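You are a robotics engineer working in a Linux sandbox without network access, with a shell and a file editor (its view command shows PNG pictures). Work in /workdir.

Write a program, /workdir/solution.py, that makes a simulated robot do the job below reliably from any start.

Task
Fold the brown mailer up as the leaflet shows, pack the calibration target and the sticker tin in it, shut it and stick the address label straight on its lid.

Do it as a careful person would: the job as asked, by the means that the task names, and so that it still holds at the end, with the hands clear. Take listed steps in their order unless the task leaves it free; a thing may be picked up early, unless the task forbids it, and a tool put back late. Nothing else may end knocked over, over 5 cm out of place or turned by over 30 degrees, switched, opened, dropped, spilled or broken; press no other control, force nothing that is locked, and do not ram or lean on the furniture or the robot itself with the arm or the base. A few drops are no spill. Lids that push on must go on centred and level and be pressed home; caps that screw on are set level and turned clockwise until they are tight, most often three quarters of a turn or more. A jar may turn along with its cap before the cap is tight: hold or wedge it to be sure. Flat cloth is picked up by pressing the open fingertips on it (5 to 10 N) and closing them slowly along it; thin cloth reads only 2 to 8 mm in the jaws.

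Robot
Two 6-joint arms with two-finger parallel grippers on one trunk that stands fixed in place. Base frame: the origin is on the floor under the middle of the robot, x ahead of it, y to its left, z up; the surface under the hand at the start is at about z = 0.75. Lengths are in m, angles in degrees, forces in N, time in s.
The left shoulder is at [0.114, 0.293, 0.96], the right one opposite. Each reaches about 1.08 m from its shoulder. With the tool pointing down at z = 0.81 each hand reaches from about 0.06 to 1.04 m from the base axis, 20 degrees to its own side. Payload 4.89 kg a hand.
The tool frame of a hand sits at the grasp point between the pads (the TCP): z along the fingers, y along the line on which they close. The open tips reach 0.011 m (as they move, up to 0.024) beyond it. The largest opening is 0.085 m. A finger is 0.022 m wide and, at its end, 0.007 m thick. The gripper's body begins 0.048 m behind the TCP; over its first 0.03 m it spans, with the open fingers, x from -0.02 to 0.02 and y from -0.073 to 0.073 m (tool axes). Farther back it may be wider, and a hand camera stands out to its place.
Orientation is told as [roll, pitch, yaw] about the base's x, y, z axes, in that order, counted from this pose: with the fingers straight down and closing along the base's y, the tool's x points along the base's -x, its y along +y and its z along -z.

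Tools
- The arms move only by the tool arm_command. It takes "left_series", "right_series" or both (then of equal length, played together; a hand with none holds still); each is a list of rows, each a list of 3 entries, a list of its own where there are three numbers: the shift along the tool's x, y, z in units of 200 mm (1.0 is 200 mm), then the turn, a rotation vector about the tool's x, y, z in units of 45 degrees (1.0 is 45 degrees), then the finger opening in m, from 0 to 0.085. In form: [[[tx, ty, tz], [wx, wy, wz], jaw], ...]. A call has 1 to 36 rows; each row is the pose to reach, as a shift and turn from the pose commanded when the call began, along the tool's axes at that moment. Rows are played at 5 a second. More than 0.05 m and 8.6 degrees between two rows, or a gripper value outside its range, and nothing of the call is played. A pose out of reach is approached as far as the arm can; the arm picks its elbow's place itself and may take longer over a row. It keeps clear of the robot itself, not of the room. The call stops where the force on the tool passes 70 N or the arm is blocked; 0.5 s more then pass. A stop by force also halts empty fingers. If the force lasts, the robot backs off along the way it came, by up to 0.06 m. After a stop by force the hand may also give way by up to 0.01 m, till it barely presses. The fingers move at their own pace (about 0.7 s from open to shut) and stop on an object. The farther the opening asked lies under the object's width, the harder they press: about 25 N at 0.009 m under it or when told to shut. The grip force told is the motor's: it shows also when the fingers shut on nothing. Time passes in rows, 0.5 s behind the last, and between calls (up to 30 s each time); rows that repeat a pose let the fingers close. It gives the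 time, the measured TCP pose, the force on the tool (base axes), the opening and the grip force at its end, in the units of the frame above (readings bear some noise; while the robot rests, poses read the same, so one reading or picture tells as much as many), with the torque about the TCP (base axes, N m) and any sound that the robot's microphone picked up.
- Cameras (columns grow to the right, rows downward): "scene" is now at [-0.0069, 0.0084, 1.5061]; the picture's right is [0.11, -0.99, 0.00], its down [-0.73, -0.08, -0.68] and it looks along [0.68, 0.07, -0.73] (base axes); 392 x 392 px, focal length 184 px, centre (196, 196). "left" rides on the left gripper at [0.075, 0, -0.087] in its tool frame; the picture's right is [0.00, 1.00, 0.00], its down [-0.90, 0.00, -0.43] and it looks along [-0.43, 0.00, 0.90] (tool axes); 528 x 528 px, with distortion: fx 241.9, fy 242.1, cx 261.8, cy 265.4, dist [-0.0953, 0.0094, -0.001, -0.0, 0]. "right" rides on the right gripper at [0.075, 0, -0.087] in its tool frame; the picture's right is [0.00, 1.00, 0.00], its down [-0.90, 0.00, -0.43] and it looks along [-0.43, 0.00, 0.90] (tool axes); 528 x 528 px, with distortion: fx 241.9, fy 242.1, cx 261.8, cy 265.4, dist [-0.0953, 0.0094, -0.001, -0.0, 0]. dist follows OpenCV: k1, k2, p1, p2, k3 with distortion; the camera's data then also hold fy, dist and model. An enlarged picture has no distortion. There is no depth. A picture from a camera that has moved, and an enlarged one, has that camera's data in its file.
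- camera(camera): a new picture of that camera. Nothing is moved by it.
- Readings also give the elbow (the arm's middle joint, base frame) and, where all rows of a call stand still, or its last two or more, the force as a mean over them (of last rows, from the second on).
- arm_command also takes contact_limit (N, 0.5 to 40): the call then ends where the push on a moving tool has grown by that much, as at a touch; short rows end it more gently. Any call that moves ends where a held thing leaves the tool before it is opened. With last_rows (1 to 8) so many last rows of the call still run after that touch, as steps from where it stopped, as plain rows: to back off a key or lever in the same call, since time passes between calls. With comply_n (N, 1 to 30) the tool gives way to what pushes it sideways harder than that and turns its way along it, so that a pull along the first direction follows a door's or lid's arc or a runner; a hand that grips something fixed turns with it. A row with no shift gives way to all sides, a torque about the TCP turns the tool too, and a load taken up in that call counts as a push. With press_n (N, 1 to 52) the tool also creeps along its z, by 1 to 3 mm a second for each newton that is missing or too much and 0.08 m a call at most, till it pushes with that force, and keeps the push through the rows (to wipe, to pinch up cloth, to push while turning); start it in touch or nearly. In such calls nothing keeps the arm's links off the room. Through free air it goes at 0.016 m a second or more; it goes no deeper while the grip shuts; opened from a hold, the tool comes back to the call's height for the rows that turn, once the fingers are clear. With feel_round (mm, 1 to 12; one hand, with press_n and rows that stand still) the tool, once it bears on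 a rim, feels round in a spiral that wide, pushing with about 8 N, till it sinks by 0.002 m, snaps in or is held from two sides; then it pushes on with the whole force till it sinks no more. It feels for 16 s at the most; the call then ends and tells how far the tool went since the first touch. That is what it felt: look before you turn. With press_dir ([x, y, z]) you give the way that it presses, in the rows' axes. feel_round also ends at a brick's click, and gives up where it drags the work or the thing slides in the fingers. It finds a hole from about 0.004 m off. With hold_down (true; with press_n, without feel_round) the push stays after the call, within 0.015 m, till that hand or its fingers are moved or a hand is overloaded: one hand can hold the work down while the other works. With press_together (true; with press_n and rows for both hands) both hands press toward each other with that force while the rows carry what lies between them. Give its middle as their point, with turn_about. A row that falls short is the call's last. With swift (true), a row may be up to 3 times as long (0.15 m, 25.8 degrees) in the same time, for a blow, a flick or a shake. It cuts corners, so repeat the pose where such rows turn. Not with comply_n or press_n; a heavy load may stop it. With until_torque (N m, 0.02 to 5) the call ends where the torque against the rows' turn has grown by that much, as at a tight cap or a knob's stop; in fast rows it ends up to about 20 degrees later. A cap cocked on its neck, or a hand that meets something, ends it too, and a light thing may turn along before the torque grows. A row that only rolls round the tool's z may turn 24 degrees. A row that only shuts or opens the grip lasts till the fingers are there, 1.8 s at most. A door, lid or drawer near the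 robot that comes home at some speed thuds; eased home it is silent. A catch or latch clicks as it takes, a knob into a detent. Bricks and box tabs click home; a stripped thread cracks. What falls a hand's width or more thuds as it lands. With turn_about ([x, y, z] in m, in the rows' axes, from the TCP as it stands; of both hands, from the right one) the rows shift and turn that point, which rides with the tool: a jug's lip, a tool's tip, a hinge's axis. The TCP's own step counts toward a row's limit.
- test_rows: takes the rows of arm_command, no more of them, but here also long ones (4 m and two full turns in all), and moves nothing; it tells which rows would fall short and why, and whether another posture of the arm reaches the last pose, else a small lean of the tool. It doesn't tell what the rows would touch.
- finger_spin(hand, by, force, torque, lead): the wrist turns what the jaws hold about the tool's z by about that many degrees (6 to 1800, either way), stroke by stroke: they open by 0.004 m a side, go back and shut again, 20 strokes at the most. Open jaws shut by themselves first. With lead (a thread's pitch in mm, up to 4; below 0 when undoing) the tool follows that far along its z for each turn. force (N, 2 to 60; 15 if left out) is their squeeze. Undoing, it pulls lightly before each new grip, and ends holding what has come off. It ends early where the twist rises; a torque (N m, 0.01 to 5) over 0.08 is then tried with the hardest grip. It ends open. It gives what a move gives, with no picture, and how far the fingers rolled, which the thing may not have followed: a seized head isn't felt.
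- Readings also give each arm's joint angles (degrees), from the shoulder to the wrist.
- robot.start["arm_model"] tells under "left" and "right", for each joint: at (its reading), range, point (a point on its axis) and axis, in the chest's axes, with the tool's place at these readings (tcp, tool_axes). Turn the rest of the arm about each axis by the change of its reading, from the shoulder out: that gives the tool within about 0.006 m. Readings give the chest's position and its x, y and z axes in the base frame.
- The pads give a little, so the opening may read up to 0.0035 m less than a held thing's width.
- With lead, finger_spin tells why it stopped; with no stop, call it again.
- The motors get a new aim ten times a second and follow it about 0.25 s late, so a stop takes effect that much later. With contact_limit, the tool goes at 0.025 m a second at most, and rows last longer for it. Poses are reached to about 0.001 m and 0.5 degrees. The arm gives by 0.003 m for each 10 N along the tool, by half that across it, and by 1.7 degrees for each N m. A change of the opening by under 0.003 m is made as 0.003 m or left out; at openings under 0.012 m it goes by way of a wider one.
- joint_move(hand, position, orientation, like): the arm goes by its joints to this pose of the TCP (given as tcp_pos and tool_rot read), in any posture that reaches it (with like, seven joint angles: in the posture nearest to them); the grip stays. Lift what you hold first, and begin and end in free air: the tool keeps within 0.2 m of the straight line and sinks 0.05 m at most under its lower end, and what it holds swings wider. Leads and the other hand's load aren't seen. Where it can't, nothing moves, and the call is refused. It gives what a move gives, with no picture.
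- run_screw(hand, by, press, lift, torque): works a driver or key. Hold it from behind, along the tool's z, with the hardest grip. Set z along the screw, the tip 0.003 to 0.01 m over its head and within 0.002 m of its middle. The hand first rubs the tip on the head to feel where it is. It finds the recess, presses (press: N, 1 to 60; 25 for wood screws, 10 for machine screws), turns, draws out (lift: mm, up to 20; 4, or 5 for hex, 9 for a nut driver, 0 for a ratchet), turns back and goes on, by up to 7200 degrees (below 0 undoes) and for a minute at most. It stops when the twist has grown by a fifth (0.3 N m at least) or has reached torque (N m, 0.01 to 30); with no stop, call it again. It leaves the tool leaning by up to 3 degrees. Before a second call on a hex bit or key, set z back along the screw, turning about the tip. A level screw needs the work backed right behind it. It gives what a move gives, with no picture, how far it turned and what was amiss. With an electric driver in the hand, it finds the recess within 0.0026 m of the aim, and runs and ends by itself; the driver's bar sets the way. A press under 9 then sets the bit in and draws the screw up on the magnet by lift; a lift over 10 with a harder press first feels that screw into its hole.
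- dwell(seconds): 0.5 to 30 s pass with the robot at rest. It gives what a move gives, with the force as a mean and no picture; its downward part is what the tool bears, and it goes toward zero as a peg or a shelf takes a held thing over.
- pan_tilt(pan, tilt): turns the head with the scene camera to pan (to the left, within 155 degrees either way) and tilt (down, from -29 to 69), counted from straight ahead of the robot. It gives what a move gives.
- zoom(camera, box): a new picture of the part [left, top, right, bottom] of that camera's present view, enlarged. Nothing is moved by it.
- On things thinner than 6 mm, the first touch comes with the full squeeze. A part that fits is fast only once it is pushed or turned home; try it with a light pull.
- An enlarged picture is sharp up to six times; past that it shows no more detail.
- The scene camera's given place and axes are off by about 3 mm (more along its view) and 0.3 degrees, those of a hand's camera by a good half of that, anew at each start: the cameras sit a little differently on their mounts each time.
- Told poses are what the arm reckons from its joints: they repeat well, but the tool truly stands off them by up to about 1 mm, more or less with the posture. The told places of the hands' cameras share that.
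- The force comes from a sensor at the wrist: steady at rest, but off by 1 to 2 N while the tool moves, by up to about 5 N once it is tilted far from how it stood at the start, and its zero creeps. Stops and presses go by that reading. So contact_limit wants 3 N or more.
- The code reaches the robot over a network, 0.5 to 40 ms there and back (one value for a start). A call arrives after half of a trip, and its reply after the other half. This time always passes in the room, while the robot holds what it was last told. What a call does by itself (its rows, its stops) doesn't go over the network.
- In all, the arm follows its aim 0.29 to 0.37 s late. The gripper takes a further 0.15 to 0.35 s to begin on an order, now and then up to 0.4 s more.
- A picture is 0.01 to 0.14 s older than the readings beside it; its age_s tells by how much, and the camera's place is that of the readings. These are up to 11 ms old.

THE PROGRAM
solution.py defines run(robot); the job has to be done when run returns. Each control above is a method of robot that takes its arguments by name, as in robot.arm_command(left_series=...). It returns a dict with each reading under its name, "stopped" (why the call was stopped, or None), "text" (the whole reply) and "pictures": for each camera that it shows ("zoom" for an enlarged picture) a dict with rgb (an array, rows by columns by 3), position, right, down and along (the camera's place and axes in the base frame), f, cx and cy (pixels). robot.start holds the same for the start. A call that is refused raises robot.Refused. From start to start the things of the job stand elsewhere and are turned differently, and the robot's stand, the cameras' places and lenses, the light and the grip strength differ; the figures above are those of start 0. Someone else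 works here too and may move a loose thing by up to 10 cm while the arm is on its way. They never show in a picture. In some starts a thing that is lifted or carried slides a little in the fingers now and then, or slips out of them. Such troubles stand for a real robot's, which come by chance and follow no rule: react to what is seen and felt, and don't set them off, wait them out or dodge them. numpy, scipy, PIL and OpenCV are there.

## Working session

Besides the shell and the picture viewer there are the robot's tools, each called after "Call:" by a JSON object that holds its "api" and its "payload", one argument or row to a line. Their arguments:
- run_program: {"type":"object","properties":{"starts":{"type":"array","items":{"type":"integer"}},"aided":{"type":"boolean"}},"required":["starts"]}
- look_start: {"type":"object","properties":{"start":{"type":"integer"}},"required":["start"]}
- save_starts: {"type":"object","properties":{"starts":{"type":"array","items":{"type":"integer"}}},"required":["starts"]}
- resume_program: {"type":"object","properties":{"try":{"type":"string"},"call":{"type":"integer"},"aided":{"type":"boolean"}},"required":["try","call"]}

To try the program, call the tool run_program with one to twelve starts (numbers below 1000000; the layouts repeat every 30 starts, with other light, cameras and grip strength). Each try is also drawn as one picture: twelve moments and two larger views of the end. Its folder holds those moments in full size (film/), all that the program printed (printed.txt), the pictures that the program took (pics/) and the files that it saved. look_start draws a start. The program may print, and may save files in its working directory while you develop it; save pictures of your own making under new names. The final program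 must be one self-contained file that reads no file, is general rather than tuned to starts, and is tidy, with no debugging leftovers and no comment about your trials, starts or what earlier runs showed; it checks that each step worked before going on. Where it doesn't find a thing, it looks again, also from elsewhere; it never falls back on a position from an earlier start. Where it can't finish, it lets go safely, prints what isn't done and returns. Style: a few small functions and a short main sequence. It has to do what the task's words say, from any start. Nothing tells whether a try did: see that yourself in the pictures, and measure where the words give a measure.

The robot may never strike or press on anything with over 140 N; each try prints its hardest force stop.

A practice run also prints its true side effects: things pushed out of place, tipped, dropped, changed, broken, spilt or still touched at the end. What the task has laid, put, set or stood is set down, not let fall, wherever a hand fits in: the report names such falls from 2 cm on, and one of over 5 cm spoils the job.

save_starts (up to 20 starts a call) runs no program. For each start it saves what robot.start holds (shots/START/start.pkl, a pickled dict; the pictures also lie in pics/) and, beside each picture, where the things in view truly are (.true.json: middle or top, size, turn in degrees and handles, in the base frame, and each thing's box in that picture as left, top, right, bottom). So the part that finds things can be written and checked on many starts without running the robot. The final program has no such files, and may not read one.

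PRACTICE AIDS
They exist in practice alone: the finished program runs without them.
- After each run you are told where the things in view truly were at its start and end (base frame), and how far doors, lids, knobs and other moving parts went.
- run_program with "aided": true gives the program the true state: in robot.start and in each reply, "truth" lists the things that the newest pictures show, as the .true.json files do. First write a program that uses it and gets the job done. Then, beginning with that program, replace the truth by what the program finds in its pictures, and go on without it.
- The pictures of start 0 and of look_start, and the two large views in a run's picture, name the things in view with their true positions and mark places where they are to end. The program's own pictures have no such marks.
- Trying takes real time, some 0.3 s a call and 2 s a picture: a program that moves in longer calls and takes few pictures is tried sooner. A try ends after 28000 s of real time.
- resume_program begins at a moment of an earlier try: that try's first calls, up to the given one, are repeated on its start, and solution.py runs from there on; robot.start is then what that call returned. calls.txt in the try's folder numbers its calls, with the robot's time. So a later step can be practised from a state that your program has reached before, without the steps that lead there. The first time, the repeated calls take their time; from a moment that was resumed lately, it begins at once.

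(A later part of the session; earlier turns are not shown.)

```bash
cd /workdir; cat src/g_shut.py src/h_label.py src/z_main.py; cat dev/mk.sh dev/lg.sh; ls dev
```

```text
# ---------------------------------------------------------------- shutting the lid

# The folds of the lid and of the tuck flap along which the flap's tip passes just inside the front wall.
CLOSING = ((2, 60), (5, 75), (10, 87), (18, 94), (26, 99), (34, 105), (42, 111), (49, 117), (54, 120), (58, 121),
           (62, 120), (66, 115), (69, 109))


def fold_wing(arms, f, hand):
    """One hand holds the lid's top while the other overbends a wing."""
    s, holder = SIDE[hand], OTHER[hand]

    def pinch(back, jaw):
        return f.pose((-s * (45 + back * sin(25)), 51.5, 145 + back * cos(25)), lean(-s * 25, 0, -s * U), jaw)

    def at(angle):
        return flap_push(f, lean(s * (48 - 36 * ramp(angle, 40, 110)), -25), s, 1, (76.8 * s, 51.5, 118), angle)

    R = lean(s * 48, -25)
    arms.go({holder: [pinch(90, 50)], hand: [f.pose((s * 175, 0, 150), R), f.pose((s * 170, 85, 125), R)]})
    arms.move(holder, pinch(0, 50), *[pinch(0, 0)] * 3, step=25)
    require(arms.pinches_card(holder), 'the lid is not in the fingers')
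    arms.move(hand, *map(at, [*range(-25, 160, 10), 163, 170]))
    arms.wait(3)
    arms.move(hand, *map(at, (150, 130, 110, 90, 70)), f.pose((s * 150, -10, 170), lean(s * 30, -15)))
    arms.move(holder, *[pinch(0, 45)] * 2, pinch(90, 45))


def tuck_axes(lid, tuck):
    """The tuck flap's crease, its direction and the way it is pushed in, at these folds."""
    angle = lid + tuck
    return (np.array([0, 51.5 - 99.8 * sin(lid), 59.5 + 99.8 * cos(lid)]),
            W * cos(angle) - V * sin(angle), -V * cos(angle) - W * sin(angle))


def backstop(f, v=53.5, w=42):
    R = lean(-55, 38)
    return f.pose(against((0, v, w), -V, R), R)


def crease_tuck(arms, f):
    """The left hand stands behind the mailer, where it stays, while the right one bends the tuck flap."""
    def grip(tuck, jaw=0, back=0):
        crease, along, _ = tuck_axes(0, tuck)
        z = -along * cos(30) - U * sin(30)
        return f.pose(crease + 15 * U + 22 * along - z * back, pointing(z, U), jaw)

    arms.go({'right': [grip(0, 50, 70)],
             'left': [f.pose((-170, 40, 170), lean(-30, 10)), f.pose((-120, 100, 110), lean(-50, 25)),
                      backstop(f, 75, 50)]})
    arms.go({'right': [grip(0, 50), *[grip(0)] * 3], 'left': [backstop(f)]}, step=25)
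    require(arms.pinches_card('right'), 'the tuck flap is not in the fingers')
    arms.move('right', *map(grip, range(7, 85, 7)))
    arms.wait(4)
    require(arms.pinches_card('right'), 'the tuck flap has left the fingers')
    arms.move('right', grip(75), grip(65), *[grip(60, 30)] * 2, grip(60, 30, 50))


def close_lid(arms, f):
    """One finger on the tuck flap and one on the lid steer the flap in behind the front wall."""
    jaw = 40

    def straddle(lid, tuck, rise=0):
        crease, along, push = tuck_axes(lid, tuck)
        finger = 28 * along - 1.5 * push
        tilt = max(0, lid - np.degrees(np.arccos((1.5 - finger @ (V * cos(lid) + W * sin(lid))) / jaw)))
        return f.pose(crease + finger + (V * cos(tilt) + W * sin(tilt)) * jaw / 2 + W * rise, lean(0, -tilt, U), jaw)

    def press(lid):
        finger = np.array([0, 51.5, 59.5]) + 80 * (W * cos(lid) - V * sin(lid)) + 1.5 * (V * cos(lid) + W * sin(lid))
        return f.pose(finger - (V * cos(12) + W * sin(12)) * jaw / 2, lean(0, -12, U), jaw)

    crease_tuck(arms, f)
    arms.move('right', f.pose((30, -20, 235), lean(20, -35, U), jaw), straddle(0, 42, 30), straddle(0, 42))
    arms.move('right', *[straddle(lid, tuck) for lid, tuck in CLOSING], step=10)
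    arms.move('right', *map(press, (71, 74, 77, 80, 83, 86, 88, 90)))
    arms.move('right', press(96), step=2, contact_limit=10)
    arms.wait(4)
    arms.move('right', press(80), press(60), step=10)
    arms.move('left', backstop(f, 80, 50), f.pose((-150, 100, 130), lean(-40, 20)))


def press_lid(arms, f, u, v, force):
    """Press on the lid here with the left fingertips; return the height at which they meet it."""
    R = lean(camera=-U)
    arms.move('left', f.pose((u, v, 110), R), f.pose((u, v, 76), R))
    arms.move('left', f.pose((u, v, 50), R), step=2, contact_limit=force)
    height = f.local(arms.tip('left'))[2]
    arms.move('left', f.pose((u, v, 76), R))
    return height


def shut(arms, mailer):
    for hand in ('right', 'left'):
        mailer.fold({f'{hand} wing': 92}, fold_wing, hand)
    mailer.fold({'lid': 91, 'tuck': 90}, close_lid)
    require(press_lid(arms, mailer.frame, 0, -35, 10) < 63, 'the lid does not go home')
    arms.move('left', overhead(mailer.frame, 240, aside=-150))


# ---------------------------------------------------------------- the label

LABEL_TILT, LID_TOP, LABEL_PLACE = 33, 59.5, 21


def label_shape(w, tilt=0):
    """The label with its far edge at this height and its near edge raised."""
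    flat = cuboid(70, 44, 0, 0)[0] - 22 * V
    return [flat @ turn(U, -tilt).T + (0, 22, w)]


def label_grip(g, w, jaw=0, tilt=LABEL_TILT, back=0):
    """Fingertips over and under the near edge of a label placed as in label_shape; askew, to spare the elbow."""
    slope = turn(U, -LABEL_TILT)
    near_edge = (0, 22, w) + 44 * (W * sin(tilt) - V * cos(tilt))
    return g.pose(near_edge + slope @ V * (12 - back), slope @ turn(W, -30) @ pointing(V, U), jaw)


def sight_label(views, near, w, tilt=0):
    seen = locate(views, white_cue, label_shape(w, tilt), near, 30, near.yaw + np.arange(-21, 22, 3), 3)
    return seen.frame if seen.support > 0.55 else None


def find_label(arms, feeder):
    for height in (260, 340):
        arms.move('right', overhead(feeder, height, 24))
        feeder = find_feeder(arms.look('right'), feeder, 130) or feeder
        arms.move('right', feeder.pose((0, -90, 170), lean(0, -20), 24))
        label = sight_label(arms.look('right'), feeder.moved(0, -61), 75.4)
        if label:
            return label
    raise Failed('the label is not in sight')


def holds_label(arms):
    return 0.1 < arms.pose('right').jaw < 1.5


def take_label(arms, g):
    """Pinch the label's overhanging edge and peel it off the feeder; return whether it is in the fingers."""
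    arms.move('right', label_grip(g, 150, 24, 9, 10))
    if arms.move('right', label_grip(g, 75.4, 24, 9, 30), label_grip(g, 75.4, 24, 9), step=10, contact_limit=10):
        return False
    arms.move('right', *[label_grip(g, 75.4, 12, 11)] * 3, *[label_grip(g, 75.4, 0, 16)] * 4)
    arms.move('right', *[label_grip(g, 75.4, 0, tilt) for tilt in range(19, 33, 3)], label_grip(g, 85), step=2)
    arms.move('right', label_grip(g, 115), step=5)
    return holds_label(arms)


def lid_touch(f, u, v, w, R):
    return f.pose(against((u, v, w), -W, R), R)


def lay_label(arms, mailer):
    """Line the held label up over the lid, lay its far edge on and pin it there while the fingers let go."""
    mailer.find(['left'])
    f = mailer.frame
    R, g = lean(-12, 25, -U), f.moved(LABEL_PLACE, -3)
    arms.go({'left': [f.pose((-50, 30, 200), lean(-40, 0)), lid_touch(f, 0, 60, 130, R)],
             'right': [label_grip(g.moved(80, 10), 115), label_grip(g, 110), label_grip(g, 72)]})
    views = arms.look('left')
    require(holds_label(arms), 'the label has left the fingers')
    require(apart(sight_mailer(views, f, mailer.folds).frame, f) < 8, 'the mailer is not where it was')
    seen = sight_label(views, g.moved(0, 3), 72, LABEL_TILT) or g.moved(0, 3)
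    g = f.moved(LABEL_PLACE, 0, g.yaw - seen.yaw).moved(*seen.local(g.origin)[:2])
    arms.move('right', label_grip(g, 70), label_grip(g, 57), step=3)
    arms.move('left', lid_touch(f, LABEL_PLACE, 25, 85, R), lid_touch(f, LABEL_PLACE, 17, 66, R))
    arms.move('left', lid_touch(f, LABEL_PLACE, 17, 50, R), step=2, contact_limit=6)
    slack = shifted(arms.aim['right'], g.R @ (0, 4 * sin(LABEL_TILT), 4 * cos(LABEL_TILT)), 14)
    arms.go({'right': [slack] * 9, 'left': [arms.aim['left']] * 3 + [lid_touch(f, LABEL_PLACE, 17, 54, R)]}, step=2)
    arms.move('right', shifted(slack, g.R @ (0, -30, 6)), step=4)
    arms.move('right', shifted(slack, g.R @ (50, -30, 70)), overhead(f, 240, aside=220))
    arms.move('left', lid_touch(f, LABEL_PLACE, 17, 80, R))


def press_label(arms, f):
    w, R = press_lid(arms, f, LABEL_PLACE, 0, 6) - 2, lean(camera=-U)
    arms.move('left', *[f.pose((LABEL_PLACE + u, v, w + rise), R)
                        for u in (0, -24, 24) for v in (15, 0, -15) for rise in (8, 8, 0, 0, 8)],
              f.pose((0, 0, 130), R))


def transfer_label(arms, mailer, feeder):
    held = holds_label(arms) or take_label(arms, find_label(arms, feeder))
    return held and arms.attempt(lay_label, mailer) and not holds_label(arms)


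def stick_label(arms, mailer, bench):
    require(any(transfer_label(arms, mailer, bench.feeder) for _ in range(6)), 'the label does not get onto the lid')
    press_label(arms, mailer.frame)
    mailer.find()
    label = sight_label(arms.look(*SIDE), mailer.frame.moved(LABEL_PLACE), LID_TOP)
    require(label and abs(wrap(label.yaw - mailer.frame.yaw)) < 5, 'the label does not lie straight on the lid')


# ---------------------------------------------------------------- the job

def let_go(arms, hand):
    """Set down whatever is held and lift the hand away."""
    arms.resync(hand)
    jaw = arms.pose(hand).jaw
    if jaw > 30 and arms.state[f'{hand}_grip_force'] > 5:
        arms.move(hand, shifted(arms.aim[hand], (TABLE - arms.tip(hand)) * W), step=5, contact_limit=4)
    loose = arms.aim[hand]._replace(jaw=min(jaw + 12, 85))
    arms.move(hand, loose, loose, loose, shifted(loose, W * max(TABLE + 200 - loose.p[2], 0)))


def run(robot):
    arms = Arms(robot)
    to_do = ['fold the mailer', 'pack the calibration target', 'pack the sticker tin', 'shut the lid',
             'stick the label on']
    try:
        bench, blank = survey(arms)
        mailer = Mailer(arms, bench, blank)
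        fold_tray(arms, mailer)
        to_do.pop(0)
        pack(arms, TARGET, mailer, bench)
        to_do.pop(0)
        pack(arms, TIN, mailer, bench)
        to_do.pop(0)
        shut(arms, mailer)
        to_do.pop(0)
        stick_label(arms, mailer, bench)
        print('The mailer is folded, packed, shut and labelled.')
    except (Failed, robot.Refused) as trouble:
        print(f'Stopped because {trouble}. Not done: {", ".join(to_do)}.')
        for hand in SIDE:
            with suppress(Failed, robot.Refused):
                let_go(arms, hand)
#!/bin/bash
# mk.sh [final | "STOP_AT list" "REPLAY tuple"]
cd /workdir; cat src/[a-z]_*.py > solution.py
[ "$1" = final ] && exit
cat dev/hook.py >> solution.py; echo "STOP_AT = ${1:-[]}; REPLAY = ${2:-None}" >> solution.py
python3 -m pyflakes solution.py 2>/dev/null | grep -v "_P\b"; python3 -m py_compile solution.py
#!/bin/bash
# lg.sh [-s] NNN... : logs; -s = only the unusual lines
cd /workdir; S=0; [ "$1" = -s ] && S=1 && shift
for d in $( [ -z "$1" ] && ls -d runs/* | tail -1 || for n in "$@"; do ls -d runs/${n}*; done); do echo "== $d"
python3 - $d $S <<'P'
import sys,re
d,S=sys.argv[1],int(sys.argv[2]); last={}; out=[]; seen=set()
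for l in open(d+'/log.txt'):
    l=l.rstrip()
    if '|' in l:
        a,b=l.split('|'); now=dict(re.findall(r'([A-Za-z]+)(-?\d+)',b)); l=a+'|'+' '.join(k+v for k,v in now.items() if abs(int(v)-int(last.get(k,0)))>2 or l.startswith('end') and k in('lid','tuck')); last=now
    l=l.replace('the force on the tool changed by as much','touch').replace('the force on the tool changed by as muc','touch').replace('stopped in ','').replace(' hand)',')')
    if re.search(r'touch$|held thing',l) and not (S==0 and 'held' in l): continue
    if S:
        if l.startswith('#'):
            tag=l.split(' ',2)[2]
            if tag in seen and not tag.startswith('hold_front'): out.append('AGAIN '+l)
            seen.add(tag); continue
        m=re.search(r'err\(([-\d.]+),([-\d.]+),([-\d.]+)\).*sup ([\d.]+)',l)
        if m and max(abs(float(m[1])),abs(float(m[2])))<3.6 and abs(float(m[3]))<1.5 and float(m[4])>(.5 if 'feeder' in l else .68): continue
        if 'click' in l or 'inside None' in l or 'None sup 0.[012]' in l or 'None sup 0.0' in l or '   edge' in l: continue
    out.append(l[:200])
print('\n'.join(out))
P
done
cal.py
chk.py
common.py
e1.py
e2.py
e3.py
e4.py
e5.py
e6.py
e7.py
e8.py
ed.py
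fake.py
geo.py
hook.py
last.sh
layouts.pkl
layouts20.pkl
layouts30_raw.pkl
layouts_raw.pkl
lg.sh
lib2.py
lockstat.py
lt.py
m1.py
m2.py
m3.py
mk.sh
mont.py
off.py
peek.py
plan_rows.py
probe.py
probe_show.py
pv.py
rows.pkl
rp.py
s1.py
s2.py
s3.py
side_probe.py
side_probe2.py
slides.py
sw29.py
sw_all.py
sw_rand.py
sw_slide.py
sweep.py
vall.py
vitem.py
vt.py
xlib.py
```

```bash
cd /workdir; dev/mk.sh; grep -n "survey\|calibrate" dev/hook.py
```

```text
68:for _n in ('survey slide_to_station slide_blank raise_front_wall crease_back_wall raise_back_wall fold_ears right_back_wall raise_side_wall shove_side_wall lock_side_wall '
74:_wrap('survey', after=lambda r, arms: log('   edge %.1f %.1f' % (r[0].edge.x, r[0].edge.yaw), 'board', _err(r[0].board, 'kitting board', 180), 'blank', _err(r[1], 'brown mailer'), *[np.round(m, 2) for m in arms.mounts.values()]))
```

Call:
{"api": "run_program", "payload": {
  "starts": [207,204],
  "aided": true
}}

```text
start 207: the program ran to its end; ended at 543 s after 283 calls; force stops 0; side effects: none; picture: runs/074_start207/film.png
truly, at the start (base frame, m): brown mailer middle [0.697, 0.073, 0.751], turned -9.0 degrees; calibration target middle [0.759, 0.427, 0.766], turned -88.0 degrees; brown mailer inside top [0.698, 0.077, 0.753], turned -9.0 degrees; sticker tin middle [0.845, 0.422, 0.766], turned -100.0 degrees; address label middle [0.62, -0.33, 0.825], turned -53.0 degrees; label feeder middle [0.669, -0.293, 0.787], turned -53.0 degrees; brown mailer left front ear middle [0.579, 0.012, 0.751], turned to -0.0 degrees (shut 90.0, open 0.0); brown mailer front wall middle [0.685, -0.006, 0.751], turned to 0.0 degrees (shut 90.0, open 0.0); brown mailer left outer wall middle [0.581, 0.091, 0.751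], turned to -0.0 degrees (shut 90.0, open 0.0); brown mailer left wall top middle [0.549, 0.096, 0.751], turned to -0.0 degrees (shut 90.0, open 0.0); brown mailer left inner wall middle [0.518, 0.101, 0.751], turned to -0.0 degrees (shut 90.0, open 0.0); brown mailer right front ear middle [0.791, -0.021, 0.751], turned to -0.0 degrees (shut 90.0, open 0.0)
truly, at the end (base frame, m): address label middle [0.558, 0.04, 0.809], turned -90.0 degrees; brown mailer right wall top middle [0.559, -0.024, 0.81], turned to 84.9 degrees (shut 90.0, open 0.0); brown mailer left wall top middle [0.558, 0.146, 0.81], turned to 89.6 degrees (shut 90.0, open 0.0); brown mailer right lid wing middle [0.56, -0.014, 0.786], turned to 95.4 degrees (shut 90.0, open 0.0); brown mailer right outer wall middle [0.559, -0.028, 0.781], turned to 89.5 degrees (shut 90.0, open 0.0); brown mailer left lid wing middle [0.559, 0.135, 0.786], turned to 97.2 degrees (shut 90.0, open 0.0); brown mailer right inner wall middle [0.559, -0.02, 0.782], turned to 94.3 degrees (shut 90.0, open 0.0); brown mailer left outer wall middle [0.558, 0.149, 0.781], turned to 89.5 degrees (shut 90.0, open 0.0); brown mailer left inner wall middle [0.558, 0.142, 0.781], turned to 89.7 degrees (shut 90.0, open 0.0); brown mailer lid middle [0.559, 0.061, 0.807], turned to 91.5 degrees (shut 90.0, open 0.0); brown mailer front wall middle [0.506, 0.061, 0.78], turned to 89.3 degrees (shut 90.0, open 0.0); brown mailer tuck flap middle [0.509, 0.061, 0.779], turned to 88.0 degrees (shut 90.0, open 0.0); brown mailer back wall middle [0.609, 0.061, 0.781], turned to 91.1 degrees (shut 90.0, open 0.0); label feeder middle [0.669, -0.293, 0.787], turned -53.0 degrees; kitting board middle [0.797, 0.425, 0.754], turned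 -93.0 degrees
truly, parts that move: brown mailer left front ear turns from 90 (shut) to 0 (open) degrees: -0 at the start, -12.6 to 110.7 on the way, 89.4 at the end; brown mailer front wall turns from 90 (shut) to 0 (open) degrees: 0 at the start, -0.2 to 140.9 on the way, 89.3 at the end; brown mailer left outer wall turns from 90 (shut) to 0 (open) degrees: -0 at the start, -0 to 90.4 on the way, 89.5 at the end; brown mailer left wall top turns from 90 (shut) to 0 (open) degrees: -0 at the start, -0 to 98.2 on the way, 89.6 at the end; brown mailer left inner wall turns from 90 (shut) to 0 (open) degrees: -0 at the start, -0 to 109.8 on the way, 89.7 at the end; brown mailer right front ear turns from 90 (shut) to 0 (open) degrees: -0 at the start, -12.6 to 113 on the way, 89.4 at the end; brown mailer left lid wing turns from 90 (shut) to 0 (open) degrees: 0 at the start, 0 to 170.8 on the way, 97.2 at the end; brown mailer lid turns from 90 (shut) to 0 (open) degrees: -0 at the start, -0 to 91.5 on the way, 91.5 at the end

start 204: the program ran to its end; ended at 616 s after 335 calls; force stops 0; side effects: none; picture: runs/074_start204/film.png
truly, at the start (base frame, m): brown mailer middle [0.625, -0.131, 0.751], turned -126.0 degrees; calibration target middle [0.687, 0.205, 0.766], turned -24.0 degrees; brown mailer inside top [0.628, -0.134, 0.753], turned -126.0 degrees; sticker tin middle [0.728, 0.28, 0.766], turned -36.0 degrees; address label middle [0.615, -0.43, 0.825], turned -117.0 degrees; label feeder middle [0.669, -0.458, 0.787], turned -117.0 degrees; brown mailer right lid wing middle [0.698, -0.304, 0.751], turned to 0.0 degrees (shut 90.0, open 0.0); brown mailer right back ear middle [0.627, -0.265, 0.751], turned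 to 0.0 degrees (shut 90.0, open 0.0); kitting board middle [0.705, 0.238, 0.754], turned -29.0 degrees; brown mailer right wall top middle [0.538, -0.253, 0.751], turned to -0.0 degrees (shut 90.0, open 0.0); brown mailer right inner wall middle [0.52, -0.279, 0.751], turned to -0.0 degrees (shut 90.0, open 0.0); brown mailer right outer wall middle [0.557, -0.227, 0.751], turned to -0.0 degrees (shut 90.0, open 0.0); brown mailer lid middle [0.755, -0.224, 0.751], turned to -0.0 degrees (shut 90.0, open 0.0); brown mailer left front ear middle [0.624, 0.002, 0.751], turned to -0.0 degrees (shut 90.0, open 0.0); brown mailer back wall middle [0.691, -0.178, 0.751], turned to -0.0 degrees (shut 90.0, open 0.0); brown mailer tuck flap middle [0.816, -0.268, 0.751], turned to -0.0 degrees (shut 90.0, open 0.0)
truly, at the end (base frame, m): address label middle [0.503, -0.016, 0.809], turned -89.0 degrees; brown mailer left wall top middle [0.501, 0.091, 0.81], turned to 90.4 degrees (shut 90.0, open 0.0); brown mailer right wall top middle [0.504, -0.08, 0.81], turned to 88.7 degrees (shut 90.0, open 0.0); brown mailer left lid wing middle [0.503, 0.081, 0.786], turned to 95.6 degrees (shut 90.0, open 0.0); brown mailer right lid wing middle [0.505, -0.069, 0.786], turned to 95.3 degrees (shut 90.0, open 0.0); brown mailer left outer wall middle [0.501, 0.094, 0.781], turned to 89.5 degrees (shut 90.0, open 0.0); brown mailer right outer wall middle [0.504, -0.083, 0.781], turned to 89.5 degrees (shut 90.0, open 0.0); brown mailer right inner wall middle [0.504, -0.076, 0.781], turned to 90.6 degrees (shut 90.0, open 0.0); brown mailer left inner wall middle [0.501, 0.087, 0.781], turned to 88.8 degrees (shut 90.0, open 0.0); brown mailer lid middle [0.503, 0.006, 0.807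], turned to 91.5 degrees (shut 90.0, open 0.0); brown mailer back wall middle [0.554, 0.007, 0.781], turned to 91.1 degrees (shut 90.0, open 0.0); brown mailer front wall middle [0.451, 0.005, 0.78], turned to 89.3 degrees (shut 90.0, open 0.0); brown mailer tuck flap middle [0.454, 0.005, 0.779], turned to 88.0 degrees (shut 90.0, open 0.0); kitting board middle [0.708, 0.245, 0.754], turned -28.0 degrees; label feeder middle [0.669, -0.458, 0.787], turned -117.0 degrees
truly, parts that move: brown mailer right lid wing turns from 90 (shut) to 0 (open) degrees: 0 at the start, 0 to 166.7 on the way, 95.3 at the end; brown mailer right back ear turns from 90 (shut) to 0 (open) degrees: 0 at the start, -43.2 to 113.9 on the way, 89.4 at the end; brown mailer right wall top turns from 90 (shut) to 0 (open) degrees: -0 at the start, -0.8 to 97.6 on the way, 88.7 at the end; brown mailer right inner wall turns from 90 (shut) to 0 (open) degrees: -0 at the start, -0 to 100.7 on the way, 90.6 at the end; brown mailer right outer wall turns from 90 (shut) to 0 (open) degrees: -0 at the start, -0 to 90.4 on the way, 89.5 at the end; brown mailer lid turns from 90 (shut) to 0 (open) degrees: -0 at the start, -0.4 to 91.5 on the way, 91.5 at the end; brown mailer left front ear turns from 90 (shut) to 0 (open) degrees: -0 at the start, -9 to 114 on the way, 89.4 at the end; brown mailer back wall turns from 90 (shut) to 0 (open) degrees: -0 at the start, -0 to 152.3 on the way, 91.1 at the end
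```

```bash
cd /workdir; dev/lg.sh 074 | cut -c1-190 | head -150; grep -n edge runs/074*/log.txt
```

```text
== runs/074_start204
#0 0s survey
   #8 feeder (667.4,-454.5,242.7) err(-2.4,-3.0,-0.3) sup 0.62
   edge 440.0 -90.0 board (703.4,236.5,151.3) err(-0.7,-2.1,0.3) blank (624.1,-131.4,234.3) err(0.8,-0.5,0.3) [-0.23  0.16  0.35 -0.01 -0.14  0.05] [-0.16 -0.96  0.13  0.03 -0.02  0.02]
   #12 mailer (623.9,-131.9,234.4) err(1.4,-0.3,0.4) sup 0.95 |
#12 15s slide_to_station
   #16 mailer (623.4,-132.3,234.4) err(2.0,-0.6,0.4) sup 0.80 |
#16 20s slide_blank
   #24 mailer (563.1,-36.8,-124.4) err(3.1,-1.4,-0.4) sup 0.91 |
#24 40s slide_to_station
   #28 mailer (563.8,-36.7,-124.2) err(2.6,-0.9,-0.2) sup 0.75 |
#28 46s slide_blank
   #31 row 14 (right): the force on the tool changed by as mu
   #36 mailer (517.4,-32.5,-104.0) err(1.1,-2.4,0.0) sup 0.92 |
#36 60s slide_to_station
   #40 mailer (518.1,-32.9,-103.9) err(1.3,-1.6,0.1) sup 0.81 |
#40 64s slide_blank
   #48 mailer (490.6,0.5,-100.2) err(0.9,-2.3,-0.2) sup 0.89 |
#48 77s slide_to_station
   #52 mailer (491.7,-0.1,-100.1) err(1.3,-1.1,-0.1) sup 0.76 |
#52 81s slide_blank
   #60 mailer (472.4,1.0,-93.3) err(1.2,-2.5,-0.3) sup 0.91 |
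#60 93s raise_front_wall
   #72 mailer (474.1,1.1,-93.6) err(1.1,-1.8,0.4) sup 0.92 front=83 |front82
#72 122s crease_back_wall
   #86 mailer (474.5,2.1,-93.5) err(-0.0,-1.5,-0.5) sup 0.95 front=79 back=35 lid=6 |back38 front78
#86 154s raise_back_wall
   #100 mailer (472.6,2.7,-92.8) err(0.4,-1.4,0.2) sup 0.88 front=78 back=88 lid=2 |Rbe-18 back90 Lbe-18
#100 189s hold_front_wall left
#103 196s fold_ears left
   #112 mailer (461.7,3.7,-89.8) err(0.3,-2.3,0.2) sup 0.89 front=80 back=78 lid=1 |Lfe88 back80 Lbe81
#112 220s hold_front_wall right
#115 227s fold_ears right
   #124 mailer (460.5,6.8,-90.0) err(0.2,-1.5,0.0) sup 0.95 front=80 back=77 lid=1 |Rbe82 Rfe86
#124 251s hold_front_wall right
#127 258s right_back_wall right
#130 267s raise_side_wall right
#136 281s lock_side_wall right
   #140 row 2 (right): the held thing left the tool; the comma
   #143  heard: click
   #154 mailer (460.1,6.4,-89.8) err(-0.4,-0.9,0.2) sup 0.95 front=88 back=88 lid=1 |Rbe89 Rtop89 Rin90 Rout90 back88 front90 Rfe89
#154 306s hold_front_wall left
#157 314s raise_side_wall left
#163 328s lock_side_wall left
   #166 row 2 (left): the held thing left the tool; the comman
   #175 row 4 (left): touch heard: click
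   #181 mailer (460.5,5.1,-89.6) err(0.9,-1.5,0.4) sup 0.98 front=89 back=89 lid=1 |Lbe89 Lout90 Ltop90 Lin89
#181 354s pack calibration target
   #185 mailer (460.6,5.2,-89.6) err(0.8,-1.4,0.4) sup 0.97 lid=-1 |
   #185 calibration target None sup 0.01
   #185 inside None
#185 356s hold_front_wall left
   #192 mailer (515.9,4.7,-89.9) err(1.3,-1.1,0.1) sup 0.98 lid=-0 |
   #195 calibration target (689.4,211.4,337.0) err(-0.7,0.1,-0.0) sup 0.94
#195 374s pick calibration target
   #198 calibration target (689.5,210.9,337.0) err(-0.4,-0.3,0.0) sup 0.97
#202 384s put calibration target
   #205 calibration target (489.9,163.7,-0.3) err(-1.1,-0.3,-0.3) sup 0.97
   #208 mailer (515.6,5.2,-89.9) err(0.8,-1.4,0.1) sup 0.98 lid=-0 |
   #216 mailer (516.0,5.5,-89.5) err(0.5,-1.0,0.5) sup 0.95 lid=-1 |
   #216 calibration target (520.4,34.9,-0.2) err(-0.5,-1.1,0.8) sup 0.97
   #216 inside [-29.4   4.7]
#216 402s pack sticker tin
   #220 mailer (516.1,5.6,-89.5) err(0.4,-0.9,0.5) sup 0.96 lid=-1 |
   #220 sticker tin None sup 0.00
   #220 inside None
   #223 sticker tin (730.6,287.3,144.9) err(0.3,0.6,-0.1) sup 0.90
#223 408s pick sticker tin
   #226 sticker tin (729.8,286.6,144.9) err(0.1,-0.4,-0.1) sup 0.90
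   #230 row 1 (left): the held thing left the tool; the comman
   #235 mailer (516.2,5.6,-89.5) err(0.4,-0.8,0.5) sup 0.96 lid=-1 |
   #235 sticker tin None sup 0.00
   #235 inside None
   #238 sticker tin (729.1,285.0,147.5) err(0.1,0.1,0.5) sup 0.90
#238 426s pick sticker tin
   #241 sticker tin (728.3,284.3,147.4) err(-0.2,-1.0,0.4) sup 0.88
#245 435s put sticker tin
   #248 sticker tin (488.8,165.3,0.0) err(-1.2,0.3,0.0) sup 0.72
   #251 mailer (515.6,5.1,-89.9) err(0.9,-1.4,0.1) sup 0.98 lid=-0 |
   #259 mailer (516.0,5.4,-89.5) err(0.6,-1.0,0.5) sup 0.94 lid=-1 |
   #259 sticker tin (521.9,-34.0,0.1) err(-1.1,-1.0,0.1) sup 0.85
   #259 inside [39.5  5.6]
#259 453s shut
#259 453s fold_wing right
   #269 mailer (515.1,5.2,-89.1) err(0.7,-1.9,-0.1) sup 0.97 lid=-0 |Rwing95
#269 476s fold_wing left
   #279 mailer (514.5,4.8,-88.8) err(0.1,-1.5,0.2) sup 0.90 lid=-1 |Lwing96
#279 499s close_lid
#279 499s crease_tuck
   #295 mailer (500.7,5.2,-88.9) err(0.8,-1.3,0.1) sup 0.98 |lid92 tuck88
   #298 lid height 57.0
#299 550s stick_label
   #302 feeder (665.8,-457.4,242.8) err(0.9,-3.1,-0.2) sup 0.65
   #305 label (612.7,-429.4,242.7) err(0.5,-2.3,-0.3) sup 0.92
#305 556s take_label
#310 572s lay_label
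   #313 mailer (501.5,5.6,-88.9) err(0.4,-0.5,0.1) sup 0.97 |
   #316 mailer (501.5,5.7,-89.2) err(0.3,-0.5,-0.2) sup 0.87 |
   #316 label (504.8,-14.1,-89.8) err(-0.9,-3.2,0.2) tilt34 sup 0.86
#323 594s press_label
   #326 lid height 59.4
   #332 mailer (501.2,4.9,-89.0) err(1.1,-1.9,-0.0) sup 0.98 |
   #335 label (501.6,-17.1,-89.1) err(1.1,-1.4,-0.1) tilt3 sup 0.95
PRINT The mailer is folded, packed, shut and labelled.
end #335 616s real 876s cpu 25s |lid92 tuck88
== runs/074_start207
#0 0s survey
   #8 feeder (667.8,-290.6,306.5) err(-2.6,0.5,-0.5) sup 0.68
   edge 493.0 -90.0 board (797.0,423.0,87.2) blank (698.1,73.4,351.2) err(1.0,0.6,0.2) [ 0.57 -2.36  3.49  0.03  0.09  0.  ] [-0.06 -1.15 10.04  0.05 -0.07 -0.02]
   #12 mailer (698.1,72.7,351.2) err(1.1,-0.1,0.2) sup 0.96 |
#12 16s slide_to_station
   #16 mailer (698.0,71.7,351.2) err(1.2,-1.1,0.2) sup 0.75 |
#16 22s slide_blank
   #24 mailer (524.9,57.0,-85.4) err(-0.0,-0.1,-0.4) sup 0.94 |
#24 47s raise_front_wall
   #36 mailer (526.3,56.8,-85.5) err(0.2,0.3,0.5) sup 0.93 front=84 |front83
#36 75s crease_back_wall
   #50 mailer (525.7,56.8,-85.5) err(0.2,0.6,0.5) sup 0.96 front=81 back=38 lid=3 |back39
#50 106s raise_back_wall
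   #64 mailer (524.6,57.1,-85.3) err(-0.2,-0.4,-0.3) sup 0.90 front=81 back=87 lid=2 |Lbe-12 back87 Rbe-12
#64 140s hold_front_wall left
#67 147s fold_ears left
   #76 mailer (514.0,58.3,-90.0) err(0.7,0.0,-0.0) sup 0.91 front=81 back=77 lid=1 |Lfe86 Lbe82 back77
#76 170s hold_front_wall right
#79 176s fold_ears right
   #88 mailer (515.1,60.5,-90.1) err(0.5,0.1,-0.1) sup 0.95 front=82 back=77 lid=0 |Rfe86 Rbe82
#88 200s hold_front_wall right
#91 206s right_back_wall right
#94 215s raise_side_wall right
#100 228s lock_side_wall right
   #111 row 4 (right): touch heard: click
   #117 mailer (515.9,61.4,-89.8) err(0.6,-0.1,0.2) sup 0.96 front=87 back=88 lid=2 |front90 Rfe89 back85 Rout90 Rtop85 Rin94 Rbe89
#117 252s hold_front_wall left
#120 259s raise_side_wall left
#126 272s lock_side_wall left
   #129 row 2 (left): the held thing left the tool; the comman
   #138 row 4 (left): touch heard: click
   #144 mailer (515.5,59.4,-90.4) err(0.6,0.5,-0.4) sup 0.99 front=89 back=90 lid=1 |Lfe89 Lout90 Ltop90 Lin90 Lbe89 back88
#144 296s pack calibration target
   #148 mailer (515.3,59.5,-90.3) err(0.5,0.3,-0.3) sup 0.98 lid=0 |
   #148 calibration target None sup 0.04
   #148 inside None
#148 298s hold_front_wall left
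   #155 mailer (569.3,60.0,-89.9) err(1.0,0.3,0.1) sup 0.98 lid=0 |
   #158 calibration target (759.0,425.1,272.1) err(1.9,-0.1,0.1) sup 0.94
#158 316s pick calibration target
   #161 calibration target (758.9,427.1,272.1) err(-0.1,-0.1,0.1) sup 0.97
#165 328s put calibration target
   #168 calibration target (540.1,218.8,-0.2) err(-2.9,-2.2,-0.2) tilt1 sup 0.89
   #171 mailer (569.1,60.2,-90.0) err(0.8,0.1,-0.0) sup 0.98 lid=0 |
runs/074_start204/log.txt:3:   edge 440.0 -90.0 board (703.4,236.5,151.3) err(-0.7,-2.1,0.3) blank (624.1,-131.4,234.3) err(0.8,-0.5,0.3) [-0.23  0.16  0.35 -0.01 -0.14  0.05] [-0.16 -0.96  0.13  0.03 -0.02  0.02]
runs/074_start207/log.txt:3:   edge 493.0 -90.0 board (797.0,423.0,87.2) blank (698.1,73.4,351.2) err(1.0,0.6,0.2) [ 0.57 -2.36  3.49  0.03  0.09  0.  ] [-0.06 -1.15 10.04  0.05 -0.07 -0.02]
```

View /workdir/runs/074_start207/film.png

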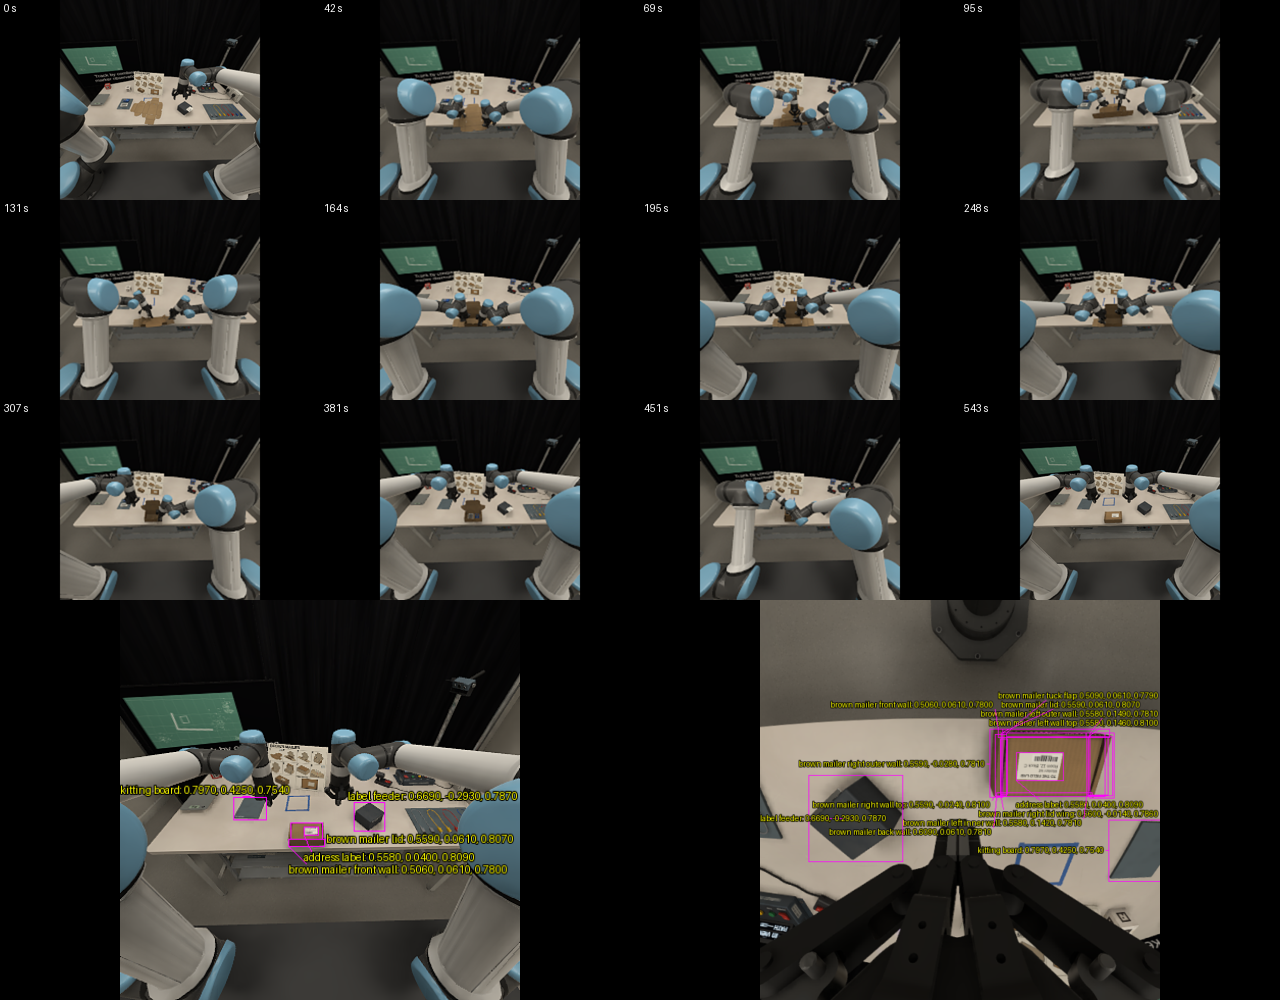

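```bash
cd /workdir; dev/mk.sh final; python3 -m pyflakes solution.py; awk 'length>120' solution.py; wc -l solution.py; rm -rf keep/src_v7; cp -r src keep/src_v7
```

```text
1266 solution.py
python3.13: No module named pyflakes
```

Call:
{"api": "run_program", "payload": {
  "starts": [216,217,218,219,220,221,222,223,224,225,226,227]
}}

```text
start 216: the program ran to its end; ended at 543 s after 296 calls; force stops 0; side effects: none; picture: runs/075_start216/film.png
truly, at the start (base frame, m): brown mailer middle [0.564, -0.032, 0.751], turned -101.0 degrees; calibration target middle [0.579, 0.355, 0.766], turned -75.0 degrees; brown mailer inside top [0.568, -0.032, 0.753], turned -101.0 degrees; sticker tin middle [0.664, 0.37, 0.766], turned -87.0 degrees; address label middle [0.617, -0.351, 0.825], turned -106.0 degrees; kitting board middle [0.617, 0.362, 0.754], turned -80.0 degrees; brown mailer right outer wall middle [0.542, -0.147, 0.751], turned to -0.0 degrees (shut 90.0, open 0.0); brown mailer left inner wall middle [0.597, 0.147, 0.751], turned to -0.0 degrees (shut 90.0, open 0.0); brown mailer right wall top middle [0.537, -0.179, 0.751], turned to -0.0 degrees (shut 90.0, open 0.0); brown mailer right front ear middle [0.467, -0.123, 0.751], turned to -0.0 degrees (shut 90.0, open 0.0); brown mailer right back ear middle [0.622, -0.152, 0.751], turned to 0.0 degrees (shut 90.0, open 0.0); brown mailer right inner wall middle [0.531, -0.21, 0.751], turned to -0.0 degrees (shut 90.0, open 0.0); brown mailer left wall top middle [0.591, 0.116, 0.751], turned to -0.0 degrees (shut 90.0, open 0.0); brown mailer front wall middle [0.485, -0.017, 0.751], turned to 0.0 degrees (shut 90.0, open 0.0); brown mailer left front ear middle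 [0.506, 0.088, 0.751], turned to -0.0 degrees (shut 90.0, open 0.0); brown mailer back wall middle [0.643, -0.046, 0.751], turned to -0.0 degrees (shut 90.0, open 0.0)
truly, at the end (base frame, m): address label middle [0.5, 0.006, 0.809], turned -90.0 degrees; brown mailer left wall top middle [0.501, 0.112, 0.81], turned to 85.9 degrees (shut 90.0, open 0.0); brown mailer right wall top middle [0.501, -0.059, 0.81], turned to 87.4 degrees (shut 90.0, open 0.0); brown mailer left lid wing middle [0.502, 0.101, 0.786], turned to 96.7 degrees (shut 90.0, open 0.0); brown mailer right lid wing middle [0.502, -0.048, 0.786], turned to 97.1 degrees (shut 90.0, open 0.0); brown mailer left outer wall middle [0.501, 0.115, 0.781], turned to 89.5 degrees (shut 90.0, open 0.0); brown mailer right outer wall middle [0.501, -0.062, 0.781], turned to 89.5 degrees (shut 90.0, open 0.0); brown mailer left inner wall middle [0.501, 0.108, 0.782], turned to 93.4 degrees (shut 90.0, open 0.0); brown mailer right inner wall middle [0.501, -0.055, 0.782], turned to 91.9 degrees (shut 90.0, open 0.0); brown mailer lid middle [0.501, 0.027, 0.807], turned to 91.5 degrees (shut 90.0, open 0.0); brown mailer front wall middle [0.449, 0.027, 0.78], turned to 89.3 degrees (shut 90.0, open 0.0); brown mailer tuck flap middle [0.452, 0.027, 0.779], turned to 88.0 degrees (shut 90.0, open 0.0); brown mailer back wall middle [0.552, 0.027, 0.781], turned to 91.2 degrees (shut 90.0, open 0.0); kitting board middle [0.617, 0.362, 0.754], turned -80.0 degrees; label feeder middle [0.675, -0.368, 0.787], turned -106.0 degrees
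truly, parts that move: brown mailer right outer wall turns from 90 (shut) to 0 (open) degrees: -0 at the start, -0 to 90.4 on the way, 89.5 at the end; brown mailer left inner wall turns from 90 (shut) to 0 (open) degrees: -0 at the start, -0 to 109.9 on the way, 93.4 at the end; brown mailer right wall top turns from 90 (shut) to 0 (open) degrees: -0 at the start, -0.9 to 97.1 on the way, 87.4 at the end; brown mailer right front ear turns from 90 (shut) to 0 (open) degrees: -0 at the start, -7.1 to 113.6 on the way, 89.4 at the end; brown mailer right back ear turns from 90 (shut) to 0 (open) degrees: 0 at the start, -37.6 to 115.4 on the way, 89.4 at the end; brown mailer right inner wall turns from 90 (shut) to 0 (open) degrees: -0 at the start, -0 to 110.3 on the way, 91.9 at the end; brown mailer left wall top turns from 90 (shut) to 0 (open) degrees: -0 at the start, -0 to 98.2 on the way, 85.9 at the end; brown mailer front wall turns from 90 (shut) to 0 (open) degrees: 0 at the start, 0 to 138.2 on the way, 89.3 at the end
The mailer is folded, packed, shut and labelled.

start 217: the program ran to its end; ended at 580 s after 302 calls; force stops 0; side effects: none; picture: runs/075_start217/film.png
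truly, at the start (base frame, m): brown mailer middle [0.701, 0.184, 0.751], turned -173.0 degrees; calibration target middle [0.773, 0.46, 0.766], turned -38.0 degrees; brown mailer inside top [0.702, 0.18, 0.753], turned -173.0 degrees; sticker tin middle [0.832, 0.523, 0.766], turned -50.0 degrees; address label middle [0.655, -0.248, 0.825], turned -107.0 degrees; brown mailer right front ear middle [0.585, 0.249, 0.751], turned to -0.0 degrees (shut 90.0, open 0.0); brown mailer right lid wing middle [0.624, 0.013, 0.751], turned to 0.0 degrees (shut 90.0, open 0.0); brown mailer front wall middle [0.691, 0.264, 0.751], turned to 0.0 degrees (shut 90.0, open 0.0); label feeder middle [0.713, -0.266, 0.787], turned -107.0 degrees; brown mailer tuck flap middle [0.731, -0.049, 0.751], turned to -0.0 degrees (shut 90.0, open 0.0); brown mailer right wall top middle [0.552, 0.165, 0.751], turned to -0.0 degrees (shut 90.0, open 0.0); brown mailer right outer wall middle [0.584, 0.169, 0.751], turned to -0.0 degrees (shut 90.0, open 0.0); brown mailer right inner wall middle [0.521, 0.161, 0.751], turned to -0.0 degrees (shut 90.0, open 0.0); brown mailer right back ear middle [0.605, 0.092, 0.751], turned to 0.0 degrees (shut 90.0, open 0.0); brown mailer lid middle [0.721, 0.026, 0.751], turned to -0.0 degrees (shut 90.0, open 0.0); kitting board middle [0.799, 0.487, 0.754], turned -43.0 degrees
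truly, at the end (base frame, m): address label middle [0.551, 0.039, 0.809], turned -91.0 degrees; brown mailer right wall top middle [0.553, -0.025, 0.81], turned to 87.5 degrees (shut 90.0, open 0.0); brown mailer left wall top middle [0.553, 0.146, 0.81], turned to 86.6 degrees (shut 90.0, open 0.0); brown mailer right lid wing middle [0.554, -0.015, 0.786], turned to 94.7 degrees (shut 90.0, open 0.0); brown mailer right outer wall middle [0.553, -0.028, 0.781], turned to 89.5 degrees (shut 90.0, open 0.0); brown mailer left lid wing middle [0.554, 0.136, 0.786], turned to 95.2 degrees (shut 90.0, open 0.0); brown mailer right inner wall middle [0.553, -0.021, 0.782], turned to 91.8 degrees (shut 90.0, open 0.0); brown mailer left outer wall middle [0.553, 0.149, 0.781], turned to 89.5 degrees (shut 90.0, open 0.0); brown mailer left inner wall middle [0.553, 0.142, 0.782], turned to 92.7 degrees (shut 90.0, open 0.0); brown mailer lid middle [0.553, 0.06, 0.807], turned to 91.5 degrees (shut 90.0, open 0.0); brown mailer back wall middle [0.603, 0.06, 0.781], turned to 91.2 degrees (shut 90.0, open 0.0); brown mailer front wall middle [0.501, 0.06, 0.78], turned to 89.3 degrees (shut 90.0, open 0.0); brown mailer tuck flap middle [0.504, 0.06, 0.779], turned to 88.0 degrees (shut 90.0, open 0.0); label feeder middle [0.713, -0.266, 0.787], turned -107.0 degrees
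truly, parts that move: brown mailer right front ear turns from 90 (shut) to 0 (open) degrees: -0 at the start, -8.2 to 114.1 on the way, 89.4 at the end; brown mailer right lid wing turns from 90 (shut) to 0 (open) degrees: 0 at the start, 0 to 165.9 on the way, 94.7 at the end; brown mailer front wall turns from 90 (shut) to 0 (open) degrees: 0 at the start, -1.5 to 138.8 on the way, 89.3 at the end; brown mailer tuck flap turns from 90 (shut) to 0 (open) degrees: -0 at the start, -15.8 to 105.2 on the way, 88 at the end; brown mailer right wall top turns from 90 (shut) to 0 (open) degrees: -0 at the start, -0.9 to 96.7 on the way, 87.5 at the end; brown mailer right outer wall turns from 90 (shut) to 0 (open) degrees: -0 at the start, -0 to 90.4 on the way, 89.5 at the end; brown mailer right inner wall turns from 90 (shut) to 0 (open) degrees: -0 at the start, -0 to 109.7 on the way, 91.8 at the end; brown mailer right back ear turns from 90 (shut) to 0 (open) degrees: 0 at the start, -31.9 to 134.2 on the way, 89.4 at the end
The mailer is folded, packed, shut and labelled.

start 218: the program ran to its end; ended at 550 s after 284 calls; force stops 0; side effects: none; picture: runs/075_start218/film.png
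truly, at the start (base frame, m): brown mailer middle [0.626, -0.017, 0.751], turned -66.0 degrees; calibration target middle [0.752, 0.378, 0.766], turned 122.0 degrees; brown mailer inside top [0.63, -0.015, 0.753], turned -66.0 degrees; sticker tin middle [0.675, 0.34, 0.766], turned 110.0 degrees; address label middle [0.673, -0.343, 0.825], turned -98.0 degrees; brown mailer right front ear middle [0.597, -0.147, 0.751], turned to -0.0 degrees (shut 90.0, open 0.0); kitting board middle [0.718, 0.361, 0.754], turned 117.0 degrees; brown mailer right inner wall middle [0.699, -0.183, 0.751], turned to -0.0 degrees (shut 90.0, open 0.0); brown mailer right wall top middle [0.686, -0.154, 0.751], turned to -0.0 degrees (shut 90.0, open 0.0); brown mailer right outer wall middle [0.673, -0.125, 0.751], turned to -0.0 degrees (shut 90.0, open 0.0); label feeder middle [0.733, -0.351, 0.787], turned -98.0 degrees; brown mailer left inner wall middle [0.554, 0.149, 0.751], turned to -0.0 degrees (shut 90.0, open 0.0); brown mailer front wall middle [0.553, -0.049, 0.751], turned to 0.0 degrees (shut 90.0, open 0.0); brown mailer left wall top middle [0.566, 0.12, 0.751], turned to -0.0 degrees (shut 90.0, open 0.0); brown mailer right back ear middle [0.742, -0.084, 0.751], turned to 0.0 degrees (shut 90.0, open 0.0); brown mailer left back ear middle [0.656, 0.113, 0.751], turned to 0.0 degrees (shut 90.0, open 0.0)
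truly, at the end (base frame, m): address label middle [0.558, 0.042, 0.809], turned -90.0 degrees; brown mailer right wall top middle [0.558, -0.023, 0.81], turned to 85.9 degrees (shut 90.0, open 0.0); brown mailer left wall top middle [0.559, 0.147, 0.81], turned to 89.5 degrees (shut 90.0, open 0.0); brown mailer right lid wing middle [0.559, -0.013, 0.786], turned to 95.0 degrees (shut 90.0, open 0.0); brown mailer right outer wall middle [0.558, -0.027, 0.781], turned to 89.5 degrees (shut 90.0, open 0.0); brown mailer right inner wall middle [0.558, -0.019, 0.782], turned to 93.4 degrees (shut 90.0, open 0.0); brown mailer left lid wing middle [0.56, 0.137, 0.786], turned to 96.2 degrees (shut 90.0, open 0.0); brown mailer left outer wall middle [0.559, 0.151, 0.781], turned to 89.5 degrees (shut 90.0, open 0.0); brown mailer left inner wall middle [0.559, 0.143, 0.781], turned to 89.8 degrees (shut 90.0, open 0.0); brown mailer lid middle [0.559, 0.062, 0.807], turned to 91.5 degrees (shut 90.0, open 0.0); brown mailer back wall middle [0.609, 0.062, 0.781], turned to 91.2 degrees (shut 90.0, open 0.0); brown mailer front wall middle [0.507, 0.062, 0.78], turned to 89.3 degrees (shut 90.0, open 0.0); brown mailer tuck flap middle [0.51, 0.062, 0.779], turned to 88.0 degrees (shut 90.0, open 0.0); kitting board middle [0.718, 0.361, 0.754], turned 117.0 degrees; label feeder middle [0.733, -0.351, 0.787], turned -98.0 degrees
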